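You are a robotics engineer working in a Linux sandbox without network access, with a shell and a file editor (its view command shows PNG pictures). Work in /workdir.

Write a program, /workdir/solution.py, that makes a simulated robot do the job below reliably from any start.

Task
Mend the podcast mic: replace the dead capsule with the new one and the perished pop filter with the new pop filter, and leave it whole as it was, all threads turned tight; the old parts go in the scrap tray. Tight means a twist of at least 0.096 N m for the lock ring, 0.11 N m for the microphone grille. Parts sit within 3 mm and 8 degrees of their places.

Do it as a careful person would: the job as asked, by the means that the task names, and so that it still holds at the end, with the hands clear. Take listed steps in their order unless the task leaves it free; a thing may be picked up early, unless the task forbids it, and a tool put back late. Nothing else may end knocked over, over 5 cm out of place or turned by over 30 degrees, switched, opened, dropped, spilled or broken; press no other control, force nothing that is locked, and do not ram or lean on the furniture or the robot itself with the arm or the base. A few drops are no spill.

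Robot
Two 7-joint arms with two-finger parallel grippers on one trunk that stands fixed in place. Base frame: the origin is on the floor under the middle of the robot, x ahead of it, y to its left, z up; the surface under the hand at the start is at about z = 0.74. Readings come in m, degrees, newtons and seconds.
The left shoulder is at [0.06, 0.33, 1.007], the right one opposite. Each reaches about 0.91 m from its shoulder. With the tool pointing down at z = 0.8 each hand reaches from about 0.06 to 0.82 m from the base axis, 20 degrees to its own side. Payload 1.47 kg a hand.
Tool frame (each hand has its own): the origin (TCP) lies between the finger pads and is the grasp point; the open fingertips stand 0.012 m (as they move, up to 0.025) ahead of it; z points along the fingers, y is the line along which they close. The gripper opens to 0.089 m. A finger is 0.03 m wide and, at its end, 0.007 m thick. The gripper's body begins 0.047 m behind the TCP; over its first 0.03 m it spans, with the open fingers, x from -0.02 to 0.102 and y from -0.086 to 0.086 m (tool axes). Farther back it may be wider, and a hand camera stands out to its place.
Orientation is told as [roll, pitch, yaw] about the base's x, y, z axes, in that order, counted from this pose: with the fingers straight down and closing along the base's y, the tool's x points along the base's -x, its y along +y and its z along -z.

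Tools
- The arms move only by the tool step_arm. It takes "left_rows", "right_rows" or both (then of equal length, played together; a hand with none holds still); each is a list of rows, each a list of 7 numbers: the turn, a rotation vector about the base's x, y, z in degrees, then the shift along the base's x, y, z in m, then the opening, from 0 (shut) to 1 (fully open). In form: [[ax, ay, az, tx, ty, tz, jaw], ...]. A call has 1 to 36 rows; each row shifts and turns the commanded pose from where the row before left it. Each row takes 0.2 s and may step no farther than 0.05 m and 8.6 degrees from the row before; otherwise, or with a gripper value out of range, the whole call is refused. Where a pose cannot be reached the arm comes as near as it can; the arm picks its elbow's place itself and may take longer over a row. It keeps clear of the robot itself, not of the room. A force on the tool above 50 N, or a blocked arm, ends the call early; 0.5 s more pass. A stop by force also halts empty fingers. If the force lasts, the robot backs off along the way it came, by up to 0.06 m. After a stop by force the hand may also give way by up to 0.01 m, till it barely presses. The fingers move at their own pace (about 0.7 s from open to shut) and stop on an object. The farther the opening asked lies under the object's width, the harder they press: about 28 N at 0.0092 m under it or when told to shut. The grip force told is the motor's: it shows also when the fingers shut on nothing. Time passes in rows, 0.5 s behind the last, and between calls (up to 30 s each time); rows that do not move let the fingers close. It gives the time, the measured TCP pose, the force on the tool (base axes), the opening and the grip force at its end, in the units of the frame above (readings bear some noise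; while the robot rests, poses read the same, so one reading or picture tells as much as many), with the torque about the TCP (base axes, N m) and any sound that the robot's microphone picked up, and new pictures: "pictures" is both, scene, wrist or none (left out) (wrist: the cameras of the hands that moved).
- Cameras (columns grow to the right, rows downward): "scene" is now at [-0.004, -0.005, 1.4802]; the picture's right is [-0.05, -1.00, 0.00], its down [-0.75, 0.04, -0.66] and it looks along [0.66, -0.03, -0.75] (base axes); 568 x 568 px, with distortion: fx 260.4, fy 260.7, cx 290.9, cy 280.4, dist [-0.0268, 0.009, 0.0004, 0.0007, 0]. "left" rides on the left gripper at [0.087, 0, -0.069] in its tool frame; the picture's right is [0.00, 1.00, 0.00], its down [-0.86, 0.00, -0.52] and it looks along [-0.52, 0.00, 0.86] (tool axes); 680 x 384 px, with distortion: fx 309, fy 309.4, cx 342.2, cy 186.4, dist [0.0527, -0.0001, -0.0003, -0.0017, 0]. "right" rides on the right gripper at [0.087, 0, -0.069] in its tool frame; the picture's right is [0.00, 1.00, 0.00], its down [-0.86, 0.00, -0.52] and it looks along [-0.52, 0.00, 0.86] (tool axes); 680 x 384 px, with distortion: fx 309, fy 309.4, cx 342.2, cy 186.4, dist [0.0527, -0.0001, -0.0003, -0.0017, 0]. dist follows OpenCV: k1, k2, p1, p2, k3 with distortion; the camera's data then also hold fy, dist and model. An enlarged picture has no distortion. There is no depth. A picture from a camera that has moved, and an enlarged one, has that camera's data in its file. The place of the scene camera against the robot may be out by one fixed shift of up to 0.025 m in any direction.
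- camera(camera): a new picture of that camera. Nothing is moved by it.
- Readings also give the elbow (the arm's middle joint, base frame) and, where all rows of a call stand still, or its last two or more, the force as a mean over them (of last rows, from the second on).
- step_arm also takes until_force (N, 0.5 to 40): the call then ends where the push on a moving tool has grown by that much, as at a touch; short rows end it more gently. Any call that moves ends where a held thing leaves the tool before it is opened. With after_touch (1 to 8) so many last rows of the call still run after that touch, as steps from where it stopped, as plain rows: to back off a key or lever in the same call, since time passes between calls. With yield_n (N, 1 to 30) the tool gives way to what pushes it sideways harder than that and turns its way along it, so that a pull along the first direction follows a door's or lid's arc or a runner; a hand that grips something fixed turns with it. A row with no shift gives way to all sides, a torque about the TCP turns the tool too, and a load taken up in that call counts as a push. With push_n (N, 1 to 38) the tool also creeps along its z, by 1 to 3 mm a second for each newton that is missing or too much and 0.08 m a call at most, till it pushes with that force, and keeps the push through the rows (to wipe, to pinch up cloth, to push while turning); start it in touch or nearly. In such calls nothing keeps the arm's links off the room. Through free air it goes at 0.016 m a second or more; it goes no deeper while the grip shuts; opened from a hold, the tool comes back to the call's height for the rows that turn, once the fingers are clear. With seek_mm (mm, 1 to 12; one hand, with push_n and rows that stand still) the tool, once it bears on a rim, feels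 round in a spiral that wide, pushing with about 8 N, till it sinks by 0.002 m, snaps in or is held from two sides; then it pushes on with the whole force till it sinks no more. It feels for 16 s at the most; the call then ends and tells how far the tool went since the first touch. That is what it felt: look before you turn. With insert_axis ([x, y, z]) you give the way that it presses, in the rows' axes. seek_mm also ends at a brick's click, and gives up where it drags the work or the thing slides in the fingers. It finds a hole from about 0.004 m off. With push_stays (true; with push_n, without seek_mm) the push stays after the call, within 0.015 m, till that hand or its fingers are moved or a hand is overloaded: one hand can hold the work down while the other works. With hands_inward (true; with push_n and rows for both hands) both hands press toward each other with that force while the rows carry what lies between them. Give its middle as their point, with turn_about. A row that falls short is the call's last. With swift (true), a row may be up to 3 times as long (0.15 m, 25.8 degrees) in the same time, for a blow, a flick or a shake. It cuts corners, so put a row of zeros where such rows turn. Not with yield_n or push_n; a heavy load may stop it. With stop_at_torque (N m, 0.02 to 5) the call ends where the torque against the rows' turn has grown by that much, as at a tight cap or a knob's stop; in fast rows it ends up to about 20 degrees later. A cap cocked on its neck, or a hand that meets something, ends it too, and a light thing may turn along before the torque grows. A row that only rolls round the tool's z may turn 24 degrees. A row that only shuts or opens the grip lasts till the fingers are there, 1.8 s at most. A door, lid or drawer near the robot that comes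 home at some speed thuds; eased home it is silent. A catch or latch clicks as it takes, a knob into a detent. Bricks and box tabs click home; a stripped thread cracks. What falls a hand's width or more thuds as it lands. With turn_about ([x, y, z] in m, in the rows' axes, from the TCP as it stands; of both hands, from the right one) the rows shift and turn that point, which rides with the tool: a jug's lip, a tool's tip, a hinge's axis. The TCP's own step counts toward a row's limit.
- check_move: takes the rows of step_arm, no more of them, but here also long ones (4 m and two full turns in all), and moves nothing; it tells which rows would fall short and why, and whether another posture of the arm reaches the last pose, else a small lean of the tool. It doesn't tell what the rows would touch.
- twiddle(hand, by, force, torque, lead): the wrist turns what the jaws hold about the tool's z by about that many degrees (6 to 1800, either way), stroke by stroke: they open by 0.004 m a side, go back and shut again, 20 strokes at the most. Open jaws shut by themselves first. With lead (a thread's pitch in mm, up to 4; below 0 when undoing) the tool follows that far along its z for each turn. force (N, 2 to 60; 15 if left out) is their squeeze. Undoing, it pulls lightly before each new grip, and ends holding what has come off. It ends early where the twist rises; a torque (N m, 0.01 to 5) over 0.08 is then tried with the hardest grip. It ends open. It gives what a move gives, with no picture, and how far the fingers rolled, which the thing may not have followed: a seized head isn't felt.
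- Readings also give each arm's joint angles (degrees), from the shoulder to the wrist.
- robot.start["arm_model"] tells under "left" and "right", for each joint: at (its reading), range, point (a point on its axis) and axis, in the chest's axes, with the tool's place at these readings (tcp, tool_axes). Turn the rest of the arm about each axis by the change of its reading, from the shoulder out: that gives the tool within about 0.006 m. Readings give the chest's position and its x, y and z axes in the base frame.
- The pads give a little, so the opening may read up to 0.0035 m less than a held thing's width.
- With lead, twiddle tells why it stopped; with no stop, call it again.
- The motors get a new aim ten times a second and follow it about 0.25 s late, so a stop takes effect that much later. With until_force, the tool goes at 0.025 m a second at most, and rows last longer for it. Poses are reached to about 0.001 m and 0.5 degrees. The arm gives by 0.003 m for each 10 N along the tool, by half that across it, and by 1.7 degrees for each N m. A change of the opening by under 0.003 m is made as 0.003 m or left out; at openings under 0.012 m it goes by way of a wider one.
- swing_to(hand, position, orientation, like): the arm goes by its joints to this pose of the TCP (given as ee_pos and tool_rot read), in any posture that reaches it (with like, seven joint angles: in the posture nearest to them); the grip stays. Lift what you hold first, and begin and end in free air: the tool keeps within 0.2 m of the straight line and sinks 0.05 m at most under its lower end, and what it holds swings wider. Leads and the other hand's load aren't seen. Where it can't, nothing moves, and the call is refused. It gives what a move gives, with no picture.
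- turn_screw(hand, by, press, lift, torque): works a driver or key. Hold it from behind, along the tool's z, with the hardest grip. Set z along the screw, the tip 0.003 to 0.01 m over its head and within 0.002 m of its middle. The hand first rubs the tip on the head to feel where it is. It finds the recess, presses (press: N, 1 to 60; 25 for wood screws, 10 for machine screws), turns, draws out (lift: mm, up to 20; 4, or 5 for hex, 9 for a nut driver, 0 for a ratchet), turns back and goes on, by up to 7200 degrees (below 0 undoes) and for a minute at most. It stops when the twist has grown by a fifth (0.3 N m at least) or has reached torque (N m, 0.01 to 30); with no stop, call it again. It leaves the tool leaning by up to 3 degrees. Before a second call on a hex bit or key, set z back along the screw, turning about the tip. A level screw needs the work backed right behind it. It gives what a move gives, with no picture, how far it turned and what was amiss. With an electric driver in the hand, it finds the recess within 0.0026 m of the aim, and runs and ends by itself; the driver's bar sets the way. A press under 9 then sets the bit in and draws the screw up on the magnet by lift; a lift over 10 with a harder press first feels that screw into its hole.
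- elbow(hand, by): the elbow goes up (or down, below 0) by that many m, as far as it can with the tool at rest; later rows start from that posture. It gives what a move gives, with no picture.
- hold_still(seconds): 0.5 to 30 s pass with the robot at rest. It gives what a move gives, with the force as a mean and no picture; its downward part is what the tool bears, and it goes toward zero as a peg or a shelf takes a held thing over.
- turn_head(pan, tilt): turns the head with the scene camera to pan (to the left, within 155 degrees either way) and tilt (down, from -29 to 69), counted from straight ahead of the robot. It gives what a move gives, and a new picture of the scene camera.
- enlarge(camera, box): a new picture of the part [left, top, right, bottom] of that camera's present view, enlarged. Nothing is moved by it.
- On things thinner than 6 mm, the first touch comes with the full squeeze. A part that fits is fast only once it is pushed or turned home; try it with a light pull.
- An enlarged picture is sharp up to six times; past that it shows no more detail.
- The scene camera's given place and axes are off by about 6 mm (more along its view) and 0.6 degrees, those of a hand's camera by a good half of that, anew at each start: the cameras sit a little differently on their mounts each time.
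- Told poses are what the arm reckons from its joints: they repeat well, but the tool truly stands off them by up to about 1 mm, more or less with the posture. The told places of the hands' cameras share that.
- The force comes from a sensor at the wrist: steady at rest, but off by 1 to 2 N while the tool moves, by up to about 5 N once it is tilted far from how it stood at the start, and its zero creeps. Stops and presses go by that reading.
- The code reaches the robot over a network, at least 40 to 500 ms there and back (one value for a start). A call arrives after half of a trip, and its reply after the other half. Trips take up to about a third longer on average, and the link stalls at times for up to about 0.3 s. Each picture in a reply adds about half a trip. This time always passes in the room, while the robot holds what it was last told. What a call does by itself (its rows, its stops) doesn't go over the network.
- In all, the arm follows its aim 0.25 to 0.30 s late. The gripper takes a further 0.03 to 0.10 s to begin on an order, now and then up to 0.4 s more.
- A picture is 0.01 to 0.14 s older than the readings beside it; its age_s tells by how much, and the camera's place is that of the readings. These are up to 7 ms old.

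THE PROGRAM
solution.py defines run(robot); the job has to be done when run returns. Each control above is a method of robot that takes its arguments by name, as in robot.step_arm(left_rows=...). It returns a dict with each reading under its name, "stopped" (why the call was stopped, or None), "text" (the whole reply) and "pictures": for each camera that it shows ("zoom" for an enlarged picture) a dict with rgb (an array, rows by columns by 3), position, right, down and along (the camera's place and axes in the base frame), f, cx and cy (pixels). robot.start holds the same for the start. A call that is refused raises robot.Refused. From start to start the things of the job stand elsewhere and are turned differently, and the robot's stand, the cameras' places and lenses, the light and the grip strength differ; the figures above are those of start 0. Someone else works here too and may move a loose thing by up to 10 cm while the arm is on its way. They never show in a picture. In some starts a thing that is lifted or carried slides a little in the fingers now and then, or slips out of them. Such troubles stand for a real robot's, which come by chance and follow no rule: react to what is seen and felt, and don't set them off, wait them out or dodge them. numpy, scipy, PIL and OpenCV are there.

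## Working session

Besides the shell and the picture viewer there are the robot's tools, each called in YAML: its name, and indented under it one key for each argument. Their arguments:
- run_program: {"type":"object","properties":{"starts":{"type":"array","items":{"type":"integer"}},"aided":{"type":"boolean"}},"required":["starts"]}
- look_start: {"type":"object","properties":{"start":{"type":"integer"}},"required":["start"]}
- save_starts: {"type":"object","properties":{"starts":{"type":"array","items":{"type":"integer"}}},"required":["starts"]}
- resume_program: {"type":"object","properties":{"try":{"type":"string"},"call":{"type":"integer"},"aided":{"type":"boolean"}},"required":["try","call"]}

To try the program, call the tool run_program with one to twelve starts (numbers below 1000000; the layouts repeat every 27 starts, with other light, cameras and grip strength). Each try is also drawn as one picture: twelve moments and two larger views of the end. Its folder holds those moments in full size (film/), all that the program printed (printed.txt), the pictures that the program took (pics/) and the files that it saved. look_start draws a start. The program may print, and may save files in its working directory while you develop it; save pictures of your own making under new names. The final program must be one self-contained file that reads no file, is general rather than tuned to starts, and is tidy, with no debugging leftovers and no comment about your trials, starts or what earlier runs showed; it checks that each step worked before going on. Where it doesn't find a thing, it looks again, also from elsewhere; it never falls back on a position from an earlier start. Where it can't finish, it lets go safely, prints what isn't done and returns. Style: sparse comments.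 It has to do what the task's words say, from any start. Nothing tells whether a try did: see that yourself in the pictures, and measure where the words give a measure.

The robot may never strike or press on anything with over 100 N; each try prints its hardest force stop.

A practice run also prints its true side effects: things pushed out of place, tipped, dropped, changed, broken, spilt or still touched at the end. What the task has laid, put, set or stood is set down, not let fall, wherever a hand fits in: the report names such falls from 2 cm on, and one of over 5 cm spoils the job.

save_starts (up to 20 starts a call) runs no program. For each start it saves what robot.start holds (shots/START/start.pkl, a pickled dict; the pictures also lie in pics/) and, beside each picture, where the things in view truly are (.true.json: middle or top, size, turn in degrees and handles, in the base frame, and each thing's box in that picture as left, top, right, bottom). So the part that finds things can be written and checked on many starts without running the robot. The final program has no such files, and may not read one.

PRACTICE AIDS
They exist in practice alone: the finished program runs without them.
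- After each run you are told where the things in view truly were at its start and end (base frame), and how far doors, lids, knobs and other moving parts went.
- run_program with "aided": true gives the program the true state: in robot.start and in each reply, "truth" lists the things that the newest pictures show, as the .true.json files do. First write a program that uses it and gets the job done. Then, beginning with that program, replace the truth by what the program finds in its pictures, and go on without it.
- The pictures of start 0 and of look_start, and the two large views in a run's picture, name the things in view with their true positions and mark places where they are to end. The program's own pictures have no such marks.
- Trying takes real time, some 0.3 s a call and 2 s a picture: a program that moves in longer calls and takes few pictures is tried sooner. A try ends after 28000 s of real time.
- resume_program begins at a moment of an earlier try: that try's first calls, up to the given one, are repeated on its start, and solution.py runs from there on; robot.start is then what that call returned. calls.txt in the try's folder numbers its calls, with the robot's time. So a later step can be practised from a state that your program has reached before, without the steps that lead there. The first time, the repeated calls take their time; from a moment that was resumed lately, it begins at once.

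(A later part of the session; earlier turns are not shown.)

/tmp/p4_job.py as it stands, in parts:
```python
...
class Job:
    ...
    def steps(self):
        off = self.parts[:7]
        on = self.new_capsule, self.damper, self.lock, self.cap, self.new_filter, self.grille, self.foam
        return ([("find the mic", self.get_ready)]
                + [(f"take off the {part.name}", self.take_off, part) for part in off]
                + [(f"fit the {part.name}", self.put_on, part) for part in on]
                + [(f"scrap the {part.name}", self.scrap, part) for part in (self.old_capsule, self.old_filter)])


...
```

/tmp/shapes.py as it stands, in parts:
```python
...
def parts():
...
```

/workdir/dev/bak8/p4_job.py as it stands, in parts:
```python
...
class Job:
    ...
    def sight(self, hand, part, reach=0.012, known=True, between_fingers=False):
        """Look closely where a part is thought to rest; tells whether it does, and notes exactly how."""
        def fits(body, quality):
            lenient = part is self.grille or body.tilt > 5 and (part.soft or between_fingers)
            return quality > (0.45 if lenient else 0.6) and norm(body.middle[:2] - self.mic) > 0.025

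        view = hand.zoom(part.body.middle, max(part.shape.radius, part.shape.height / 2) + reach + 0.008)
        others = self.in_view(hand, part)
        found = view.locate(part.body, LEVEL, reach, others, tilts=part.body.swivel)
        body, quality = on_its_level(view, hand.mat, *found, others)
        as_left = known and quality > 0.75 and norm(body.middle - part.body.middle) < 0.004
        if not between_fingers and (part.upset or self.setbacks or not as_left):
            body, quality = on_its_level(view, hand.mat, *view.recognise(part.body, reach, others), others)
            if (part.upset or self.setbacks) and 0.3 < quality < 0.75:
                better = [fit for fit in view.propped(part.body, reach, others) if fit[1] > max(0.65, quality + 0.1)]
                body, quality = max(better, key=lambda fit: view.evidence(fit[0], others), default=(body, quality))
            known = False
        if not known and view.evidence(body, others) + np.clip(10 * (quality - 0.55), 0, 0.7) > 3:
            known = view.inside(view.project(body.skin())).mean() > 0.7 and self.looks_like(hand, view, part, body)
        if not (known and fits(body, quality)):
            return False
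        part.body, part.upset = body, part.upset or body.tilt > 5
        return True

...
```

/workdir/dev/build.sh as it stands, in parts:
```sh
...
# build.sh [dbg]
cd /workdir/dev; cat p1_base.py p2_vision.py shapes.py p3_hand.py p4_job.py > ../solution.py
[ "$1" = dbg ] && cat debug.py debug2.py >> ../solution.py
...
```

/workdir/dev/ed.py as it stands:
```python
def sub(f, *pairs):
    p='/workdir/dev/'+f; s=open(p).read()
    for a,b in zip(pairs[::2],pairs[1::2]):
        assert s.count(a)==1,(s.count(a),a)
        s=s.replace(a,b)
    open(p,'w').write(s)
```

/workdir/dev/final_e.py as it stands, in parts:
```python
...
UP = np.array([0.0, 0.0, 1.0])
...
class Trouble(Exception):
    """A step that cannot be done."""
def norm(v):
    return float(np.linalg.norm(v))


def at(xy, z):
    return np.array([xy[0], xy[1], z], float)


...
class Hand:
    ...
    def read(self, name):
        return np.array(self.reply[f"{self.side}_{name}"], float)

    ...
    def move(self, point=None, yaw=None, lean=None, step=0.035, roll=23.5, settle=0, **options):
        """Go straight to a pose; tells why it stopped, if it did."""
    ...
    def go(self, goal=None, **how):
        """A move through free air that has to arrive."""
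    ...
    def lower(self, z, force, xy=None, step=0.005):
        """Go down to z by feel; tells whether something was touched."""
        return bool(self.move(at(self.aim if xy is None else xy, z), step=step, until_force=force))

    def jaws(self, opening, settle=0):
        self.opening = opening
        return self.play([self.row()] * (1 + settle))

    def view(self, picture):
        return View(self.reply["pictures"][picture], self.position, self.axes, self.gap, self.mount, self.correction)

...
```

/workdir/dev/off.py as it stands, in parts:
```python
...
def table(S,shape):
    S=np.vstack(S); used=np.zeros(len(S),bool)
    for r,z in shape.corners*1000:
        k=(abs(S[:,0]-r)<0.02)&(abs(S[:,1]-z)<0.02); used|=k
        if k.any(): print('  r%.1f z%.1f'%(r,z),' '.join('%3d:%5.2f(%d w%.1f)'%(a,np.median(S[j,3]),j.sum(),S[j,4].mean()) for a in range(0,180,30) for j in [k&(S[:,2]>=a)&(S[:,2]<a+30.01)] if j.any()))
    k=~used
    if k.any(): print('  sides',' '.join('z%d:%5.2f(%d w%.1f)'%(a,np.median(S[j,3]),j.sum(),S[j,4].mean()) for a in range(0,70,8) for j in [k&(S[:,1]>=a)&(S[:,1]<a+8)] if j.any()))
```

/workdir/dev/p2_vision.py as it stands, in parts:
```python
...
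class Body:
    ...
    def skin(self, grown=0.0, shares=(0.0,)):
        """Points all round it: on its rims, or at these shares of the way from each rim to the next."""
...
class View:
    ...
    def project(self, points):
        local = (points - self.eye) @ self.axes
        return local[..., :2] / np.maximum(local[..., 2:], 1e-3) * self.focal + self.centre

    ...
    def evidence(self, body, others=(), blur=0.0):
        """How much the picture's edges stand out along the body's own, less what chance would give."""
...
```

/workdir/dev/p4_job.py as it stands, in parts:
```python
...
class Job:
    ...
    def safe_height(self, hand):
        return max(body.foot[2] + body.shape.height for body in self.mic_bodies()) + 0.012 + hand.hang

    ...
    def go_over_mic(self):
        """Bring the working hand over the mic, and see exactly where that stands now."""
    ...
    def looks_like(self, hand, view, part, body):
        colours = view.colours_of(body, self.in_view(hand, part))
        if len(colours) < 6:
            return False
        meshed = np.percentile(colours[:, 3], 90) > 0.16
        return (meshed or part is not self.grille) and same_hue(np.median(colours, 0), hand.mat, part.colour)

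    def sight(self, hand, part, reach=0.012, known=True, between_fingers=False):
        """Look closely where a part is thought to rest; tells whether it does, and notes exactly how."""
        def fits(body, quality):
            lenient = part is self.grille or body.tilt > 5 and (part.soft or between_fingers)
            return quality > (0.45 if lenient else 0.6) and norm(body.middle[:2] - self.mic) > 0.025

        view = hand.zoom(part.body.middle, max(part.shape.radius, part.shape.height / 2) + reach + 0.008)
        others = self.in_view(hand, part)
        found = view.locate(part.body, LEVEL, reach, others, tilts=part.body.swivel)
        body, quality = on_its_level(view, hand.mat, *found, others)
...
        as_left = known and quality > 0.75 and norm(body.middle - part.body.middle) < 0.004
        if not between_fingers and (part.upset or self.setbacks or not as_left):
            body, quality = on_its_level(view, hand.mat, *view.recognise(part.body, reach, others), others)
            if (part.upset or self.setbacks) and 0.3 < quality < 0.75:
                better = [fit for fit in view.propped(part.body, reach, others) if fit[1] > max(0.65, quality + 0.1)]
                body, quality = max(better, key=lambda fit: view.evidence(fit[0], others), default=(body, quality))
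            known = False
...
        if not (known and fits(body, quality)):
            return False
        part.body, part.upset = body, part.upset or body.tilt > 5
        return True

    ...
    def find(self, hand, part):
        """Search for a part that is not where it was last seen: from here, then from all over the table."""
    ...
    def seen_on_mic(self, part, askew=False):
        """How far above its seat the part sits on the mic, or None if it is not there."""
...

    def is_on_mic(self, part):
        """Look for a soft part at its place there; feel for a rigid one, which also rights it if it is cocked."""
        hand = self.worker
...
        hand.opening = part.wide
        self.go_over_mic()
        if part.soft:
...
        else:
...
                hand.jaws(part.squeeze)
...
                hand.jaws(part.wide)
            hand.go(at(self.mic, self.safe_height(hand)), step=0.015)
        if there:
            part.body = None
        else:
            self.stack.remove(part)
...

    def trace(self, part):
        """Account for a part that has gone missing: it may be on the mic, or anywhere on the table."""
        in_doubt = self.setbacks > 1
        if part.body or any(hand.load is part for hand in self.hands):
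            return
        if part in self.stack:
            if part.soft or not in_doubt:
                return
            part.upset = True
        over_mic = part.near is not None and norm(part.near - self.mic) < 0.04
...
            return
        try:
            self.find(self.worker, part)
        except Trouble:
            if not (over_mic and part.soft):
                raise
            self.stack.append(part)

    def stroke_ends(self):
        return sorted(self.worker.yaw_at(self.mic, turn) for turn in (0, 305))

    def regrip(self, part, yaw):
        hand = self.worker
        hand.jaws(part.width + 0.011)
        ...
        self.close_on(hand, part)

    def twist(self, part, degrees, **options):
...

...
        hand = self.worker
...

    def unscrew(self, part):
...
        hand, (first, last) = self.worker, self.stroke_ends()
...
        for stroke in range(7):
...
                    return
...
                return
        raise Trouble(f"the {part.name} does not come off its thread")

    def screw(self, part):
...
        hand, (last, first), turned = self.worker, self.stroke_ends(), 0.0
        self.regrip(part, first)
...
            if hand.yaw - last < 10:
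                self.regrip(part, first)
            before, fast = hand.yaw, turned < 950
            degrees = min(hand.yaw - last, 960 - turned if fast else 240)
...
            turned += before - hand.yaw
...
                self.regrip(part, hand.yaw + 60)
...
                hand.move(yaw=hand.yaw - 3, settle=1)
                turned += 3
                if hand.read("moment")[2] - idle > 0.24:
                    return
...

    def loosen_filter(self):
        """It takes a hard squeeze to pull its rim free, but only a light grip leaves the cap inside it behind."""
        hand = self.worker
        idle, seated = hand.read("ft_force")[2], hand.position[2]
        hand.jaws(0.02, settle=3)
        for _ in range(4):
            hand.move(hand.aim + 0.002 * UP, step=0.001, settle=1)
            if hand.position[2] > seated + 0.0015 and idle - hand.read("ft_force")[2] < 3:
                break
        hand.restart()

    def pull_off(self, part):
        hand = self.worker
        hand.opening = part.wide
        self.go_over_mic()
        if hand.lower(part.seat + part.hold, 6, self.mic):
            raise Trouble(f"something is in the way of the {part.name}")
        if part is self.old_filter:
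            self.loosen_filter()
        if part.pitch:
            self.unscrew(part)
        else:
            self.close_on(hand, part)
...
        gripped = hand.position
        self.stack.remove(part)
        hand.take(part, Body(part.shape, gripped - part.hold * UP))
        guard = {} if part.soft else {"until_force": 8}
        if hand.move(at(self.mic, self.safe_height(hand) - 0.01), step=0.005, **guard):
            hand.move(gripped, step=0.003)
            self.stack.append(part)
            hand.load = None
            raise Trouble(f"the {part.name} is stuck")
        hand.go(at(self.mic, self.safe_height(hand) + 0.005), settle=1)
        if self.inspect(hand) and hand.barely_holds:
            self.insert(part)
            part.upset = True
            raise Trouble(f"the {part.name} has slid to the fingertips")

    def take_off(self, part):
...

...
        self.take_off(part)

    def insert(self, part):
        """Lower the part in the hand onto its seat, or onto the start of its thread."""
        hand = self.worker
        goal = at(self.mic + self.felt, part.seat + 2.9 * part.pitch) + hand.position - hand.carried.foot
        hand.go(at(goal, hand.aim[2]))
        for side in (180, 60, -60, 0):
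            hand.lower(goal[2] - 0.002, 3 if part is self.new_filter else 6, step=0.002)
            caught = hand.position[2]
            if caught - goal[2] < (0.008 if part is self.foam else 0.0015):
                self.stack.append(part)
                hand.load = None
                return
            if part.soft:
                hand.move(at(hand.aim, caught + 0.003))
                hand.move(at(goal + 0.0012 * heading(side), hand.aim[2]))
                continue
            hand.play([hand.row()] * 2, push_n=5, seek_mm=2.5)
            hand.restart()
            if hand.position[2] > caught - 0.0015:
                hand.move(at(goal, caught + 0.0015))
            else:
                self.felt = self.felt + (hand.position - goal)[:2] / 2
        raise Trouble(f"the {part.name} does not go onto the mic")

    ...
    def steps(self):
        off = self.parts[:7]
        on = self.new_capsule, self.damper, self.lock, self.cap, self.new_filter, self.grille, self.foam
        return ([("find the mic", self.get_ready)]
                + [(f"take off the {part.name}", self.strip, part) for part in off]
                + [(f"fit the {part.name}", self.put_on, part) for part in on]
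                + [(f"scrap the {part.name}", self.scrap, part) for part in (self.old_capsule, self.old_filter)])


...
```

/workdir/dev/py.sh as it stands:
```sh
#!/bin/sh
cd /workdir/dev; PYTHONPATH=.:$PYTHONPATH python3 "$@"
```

```bash
cd /workdir/dev; mkdir -p bak8; cp p*.py shapes.py bak8/
cat > /tmp/e.py <<'EOF'
from ed import sub
s=open('p4_job.py').read()
def between(a,b,new):
    global s
    i=s.index(a); k=s.index(b,i); s=s[:i]+new+s[k:]
between('    def is_on_mic(self, part):','    def stroke_ends(self):','''    def is_on_mic(self, part):
        """Look for a soft part at its place there; feel for a rigid one, which also rights it if it is cocked."""
        hand = self.worker
        self.stack += [part] * (part not in self.stack)
        hand.opening = part.wide
        self.go_over_mic()
        if part.soft:
            there = self.seen_on_mic(part, askew=True) is not None
        else:
            there = hand.lower(part.seat + part.hold, 6, self.mic)
            if not there:
                hand.jaws(part.squeeze)
                there = abs(hand.gap - part.width) < 0.004
                hand.jaws(part.wide)
            hand.go(at(self.mic, self.safe_height(hand)), step=0.015)
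        if there:
            part.body = None
        else:
            self.stack.remove(part)
        return there

    def trace(self, part):
        """Account for a part that has gone missing: it may be on the mic, or anywhere on the table."""
        in_doubt = self.setbacks > 1
        if part.body or any(hand.load is part for hand in self.hands):
            return
        if part in self.stack:
            if part.soft or not in_doubt:
                return
            part.upset = True
        over_mic = part.near is not None and norm(part.near - self.mic) < 0.04
        if (over_mic or in_doubt) and self.is_on_mic(part):
            return
        try:
            self.find(self.worker, part)
        except Trouble:
            if not (over_mic and part.soft):
                raise
            self.stack.append(part)

''')
between('    def unscrew(self, part):','    def loosen_filter(self):','''    def comes_free(self):
        hand = self.worker
        return not hand.move(hand.aim + 0.006 * UP, step=0.003, until_force=5)

    def unscrew(self, part):
        """A part that rests on the very start of its thread turns back only after it has been turned in a little."""
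        hand, (first, last) = self.worker, self.stroke_ends()
        may_be_loose = part.upset or self.setbacks > 0
        for stroke in range(7):
            self.regrip(part, first + 25 * may_be_loose)
            if may_be_loose:
                if stroke == 0 and self.comes_free():
                    return
                self.twist(part, -25, roll=8, stop_at_torque=0.2)
            self.twist(part, last - hand.yaw)
            if (stroke >= 3 or may_be_loose) and self.comes_free():
                return
        raise Trouble(f"the {part.name} does not come off its thread")

    def screw(self, part):
        """Run the thread down in strokes; where it resists, tighten by feel."""
        hand, (last, first), turned = self.worker, self.stroke_ends(), 0.0
        self.regrip(part, first)
        idle = hand.read("moment")[2]
        while turned < 1900:
            if hand.yaw - last < 10:
                self.regrip(part, first)
            before, fast = hand.yaw, turned < 950
            degrees = min(hand.yaw - last, 960 - turned if fast else 240)
            resists = self.twist(part, -degrees, roll=23.5 if fast else 8, stop_at_torque=0.25 if fast else 0.13)
            turned += before - hand.yaw
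            if resists and hand.yaw - last < 35:
                self.regrip(part, hand.yaw + 60)
            for _ in range(12 if resists else 0):
                hand.move(yaw=hand.yaw - 3, settle=1)
                turned += 3
                if hand.read("moment")[2] - idle > 0.24:
                    return
        raise Trouble(f"the {part.name} does not get tight")

''')
open('p4_job.py','w').write(s)
sub('p4_job.py',
'''        gripped = hand.position
        self.stack.remove(part)
''','''        if hand.gap < part.width - 0.0045:
            raise Trouble(f"the fingers lost their hold on the {part.name}")
        gripped = hand.position
        self.stack.remove(part)
''',
'''    def insert(self, part):
''','''    def strip(self, part):
        """Take a part off; if that keeps failing, the one before it may be on the mic after all."""
        before = self.parts[self.parts.index(part) - 1]
        if self.setbacks > 1 and part is not self.foam and part in self.stack and self.is_on_mic(before):
            self.take_off(before)
        self.take_off(part)

    def insert(self, part):
''',
'''self.take_off, part) for part in off]''','''self.strip, part) for part in off]''',
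'''        as_left = known and quality''','''        least_evidence, least_inside = (3, 0.7) if known else (3.7, 0.95)
        as_left = known and quality''',
'''        if not known and view.evidence(body, others) + np.clip(10 * (quality - 0.55), 0, 0.7) > 3:
            known = view.inside(view.project(body.skin())).mean() > 0.7 and self.looks_like(hand, view, part, body)
''','''        if not known and view.evidence(body, others) + np.clip(10 * (quality - 0.55), 0, 0.7) > least_evidence:
            inside = view.inside(view.project(body.skin())).mean()
            known = inside > least_inside and self.looks_like(hand, view, part, body)
''')
EOF
./py.sh /tmp/e.py; awk 'length>120' p4_job.py
for r in 081_start634 082_start921 081_start505; do echo $r; ls ../runs/$r/pics | grep png | sed 's/.png//; s/_zoom//' | tr '\n' ' ' | cut -c330-900; echo; done; sed -n 225,300p ../runs/081_start505/calls.txt | awk '{printf "%s:%s:%s ", $1,$2,substr($4,1,2)}'
```

```text
081_start634
19 223 224 229 234 236 239 242 243 249 253 255 258 262 263 289 294 297 303 304_right 305 310 313 316 319 320 325 334 341 343 347 350 351 356 359 361 364 368 369 402 407 409 412 415 416 422 427 431 433 436 439_left 440 446 451 453 456 459_left 460 465 

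082_start921
right 233 239 245 248 251 254 255 261 265 267 270 273 274 280 284 286 290 293 294 328 334 336 342 343_left 344 351 353 356 359 360 366 371 373 376 379_right 380 386 393 395 398 404 405 410 413 415 418 421 422 451 456 458 461 464 465 471 

081_start505
ht 216 221 226 229 232 236 237 245 249 258 260 263 268 269 274 278 280 284 287 288 317 340 342_right 343 348 351 353 357 360 361 397 403 405 408 411 412 417 423 430 432 435 438 439 444 449 451 454 457 458 486 491 494 497 500 501 506 510 512 515 519_left 520 525 531 533 536 540_left 541 546 

225:374.9:st 226:376.7:st 227:376.8:en 228:378.7:st 229:382.2:st 230:384.0:st 231:384.1:en 232:384.4:en 233:385.7:st 234:391.1:st 235:392.1:st 236:393.4:st 237:393.5:en 238:396.7:st 239:398.2:st 240:400.0:st 241:400.1:en 242:403.2:st 243:403.4:en 244:405.4:st 245:407.2:st 246:407.3:en 247:409.4:st 248:412.4:st 249:412.5:en 250:412.8:en 251:414.0:st 252:420.4:st 253:421.5:st 254:422.5:st 255:424.0:st 256:427.5:st 257:428.5:st 258:431.9:st 259:433.5:st 260:436.5:st 261:437.7:st 262:438.7:st 263:439.7:st 264:440.8:st 265:441.8:st 266:442.8:st 267:443.9:st 268:444.9:st 269:445.9:st 270:447.0:st 271:448.0:st 272:449.0:st 273:450.0:st 274:451.6:st 275:454.6:st 276:455.9:st 277:456.0:en 278:459.2:st 279:460.2:st 280:463.4:st 281:465.0:st 282:468.4:st 283:469.4:st 284:472.7:st 285:474.2:st 286:477.6:st 287:478.7:st 288:481.9:st 289:483.7:st 290:487.0:st 291:488.0:st 292:491.3:st 293:492.9:st 294:496.3:st 295:497.7:st 296:499.3:st 297:500.3:st 298:500.4:en 299:503.9:st 300:504.0:ca 
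```

```bash
cd /workdir/dev; ls -la; cat build.sh; cat exp.sh; cat res.py; cat py.sh
```

```text
total 628
drwxr-xr-x 10 agent agent  4096 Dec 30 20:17 .
drwxr-xr-x  8 agent agent  4096 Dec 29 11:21 ..
drwxr-xr-x  2 agent agent  4096 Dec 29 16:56 bak1
drwxr-xr-x  2 agent agent  4096 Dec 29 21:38 bak2
drwxr-xr-x  2 agent agent  4096 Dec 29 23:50 bak3
drwxr-xr-x  2 agent agent  4096 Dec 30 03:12 bak4
drwxr-xr-x  2 agent agent  4096 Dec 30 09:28 bak5
drwxr-xr-x  2 agent agent  4096 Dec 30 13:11 bak6
drwxr-xr-x  2 agent agent  4096 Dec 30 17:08 bak7
drwxr-xr-x  2 agent agent  4096 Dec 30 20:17 bak8
-rwxr-xr-x  1 agent agent   240 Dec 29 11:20 build.sh
-rw-r--r--  1 agent agent  3479 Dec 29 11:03 debug.py
-rw-r--r--  1 agent agent  3758 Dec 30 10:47 debug2.py
-rw-r--r--  1 agent agent  1125 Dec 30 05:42 debug3.py
-rwxr-xr-x  1 agent agent   187 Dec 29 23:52 drop.sh
-rw-r--r--  1 agent agent   630 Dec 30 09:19 ds.py
-rw-r--r--  1 agent agent   683 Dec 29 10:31 dsheet.py
-rw-r--r--  1 agent agent   200 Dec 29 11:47 ed.py
-rwxr-xr-x  1 agent agent  1032 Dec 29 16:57 exp.sh
-rw-r--r--  1 agent agent  1289 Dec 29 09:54 exp_thread.py
-rwxr-xr-x  1 agent agent   215 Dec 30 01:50 f.sh
-rw-r--r--  1 agent agent  1054 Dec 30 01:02 fake.py
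-rw-r--r--  1 agent agent 74283 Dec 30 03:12 final_a.py
-rw-r--r--  1 agent agent 75267 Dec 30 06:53 final_b.py
-rw-r--r--  1 agent agent 77708 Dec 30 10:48 final_c.py
-rw-r--r--  1 agent agent 78500 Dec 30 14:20 final_d.py
-rw-r--r--  1 agent agent 78682 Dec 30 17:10 final_e.py
-rw-r--r--  1 agent agent   391 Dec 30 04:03 jv.py
-rw-r--r--  1 agent agent   743 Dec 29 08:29 last.py
-rwxr-xr-x  1 agent agent   392 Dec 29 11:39 lg.sh
-rw-r--r--  1 agent agent  3646 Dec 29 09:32 lib.py
-rw-r--r--  1 agent agent   289 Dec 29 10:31 load.py
-rwxr-xr-x  1 agent agent    61 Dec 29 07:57 mk.sh
-rwxr-xr-x  1 agent agent   204 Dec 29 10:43 mk2.sh
-rwxr-xr-x  1 agent agent   492 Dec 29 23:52 odd.sh
-rw-r--r--  1 agent agent  3151 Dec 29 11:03 off.py
-rw-r--r--  1 agent agent  2658 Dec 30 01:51 p1_base.py
-rw-r--r--  1 agent agent 24940 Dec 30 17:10 p2_vision.py
-rw-r--r--  1 agent agent 10149 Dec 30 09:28 p3_hand.py
-rw-r--r--  1 agent agent 38121 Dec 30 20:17 p4_job.py
-rw-r--r--  1 agent agent   901 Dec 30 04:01 pp.py
-rw-r--r--  1 agent agent  9938 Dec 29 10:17 proto.py
-rwxr-xr-x  1 agent agent    65 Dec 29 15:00 py.sh
-rw-r--r--  1 agent agent  1617 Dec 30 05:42 res.py
-rw-r--r--  1 agent agent  3899 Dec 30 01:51 shapes.py
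-rw-r--r--  1 agent agent   725 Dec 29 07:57 sheet.py
#!/bin/sh
# build.sh [dbg]
cd /workdir/dev; cat p1_base.py p2_vision.py shapes.py p3_hand.py p4_job.py > ../solution.py
[ "$1" = dbg ] && cat debug.py debug2.py >> ../solution.py
python3 -m py_compile ../solution.py && wc -l ../solution.py
#!/bin/sh
# exp.sh RUN CALL <<EOF defining exp(j) : resume state + experiment instead of the steps
cd /workdir/dev; ./build.sh dbg; ./py.sh res.py $1 $2
cat >> ../solution.py <<'E2'
def shots(j, part, tag):
    """pictures of a part from several sides and heights"""
    hand = max(j.hands, key=lambda h: h.spare_reach(part.body.middle)); m = part.body.middle
    for z, turn, reach in ((1.0, 0, .015), (0.83, 20, .012), (0.83, 110, .012), (0.83, 220, .012)):
        j.travel(hand, hand.within_reach(at(m, z)), hand.yaw_at(m, turn))
        if z > .99: hand.look(); SPY.data[-1]['tag'] = 'wide ' + tag + ' ' + part.name
        hand.zoom(m, max(part.shape.radius, part.shape.height / 2) + reach + 0.008)
        SPY.data[-1].update(tag='shot ' + tag + ' ' + part.name, body=_b2(part.body))
    SPY.note('SHOT', tag, part.name, _truth(part) and [_truth(part)[k] for k in ('centre', 'tilt', 'yaw')])
def _xsteps(j):
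    _rsteps(j); exp(j); return []
Job.steps = _xsteps
E2
cat >> ../solution.py; python3 -m py_compile ../solution.py
"""res.py RUN CALL : append a resume harness (state saved at that call) to solution.py"""
import sys,glob,pickle,zlib,base64
S=pickle.load(open(sorted(glob.glob('/workdir/runs/%s*/states.pkl'%sys.argv[1]))[-1],'rb'))
if len(sys.argv)<3: print({k:v[:2] for k,v in S.items()}); sys.exit()
s=S[int(sys.argv[2])]
open('/workdir/solution.py','a').write('''
import zlib as _z, base64 as _64
_STEP, _ARGS, _S = _pickle.loads(_z.decompress(_64.b64decode(%r)))
_steps = Job.steps
def _rsteps(j):
    P = {p.name: p for p in j.parts}; B = lambda p, b: b and Body(p.shape, np.array(b[0]), np.array(b[1]))
    j.mic = np.array(_S['mic']); j.tray = _S['tray'] and Tray(np.array(_S['tray'][1]), np.array(_S['tray'][2]), _S['tray'][0]); j.worker = j.left if _S['worker'] == 'left' else j.right
    j.free = np.unpackbits(np.frombuffer(_S['free'], np.uint8))[:j.free.size].reshape(j.free.shape) > 0
    j.stack = [P[n] for n in _S['stack']]
    for n, (b, near) in _S['parts'].items(): P[n].body = B(P[n], b); P[n].near = None if near is None else np.array(near)
    for h, d in zip(j.hands, _S['hands']):
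        h.correction = np.array(d['correction']); h.mat = np.array(d['mat']); h.resting = d['resting']; h.opening = d['opening']
        h.load = d['load'] and P[d['load']]; h.held = B(h.load, d['held']); h.last_held = h.position; h.held_gap = h.gap
    steps = _steps(j); i = [(s[1].__name__, [p.name for p in s[2:]]) for s in steps].index((_STEP, _ARGS))
    return steps[i:i + %d]
Job.steps = _rsteps
'''%(base64.b64encode(zlib.compress(pickle.dumps(s))).decode(), int(sys.argv[3]) if len(sys.argv)>3 else 99))
print(s[:2])
#!/bin/sh
cd /workdir/dev; PYTHONPATH=.:$PYTHONPATH python3 "$@"
```

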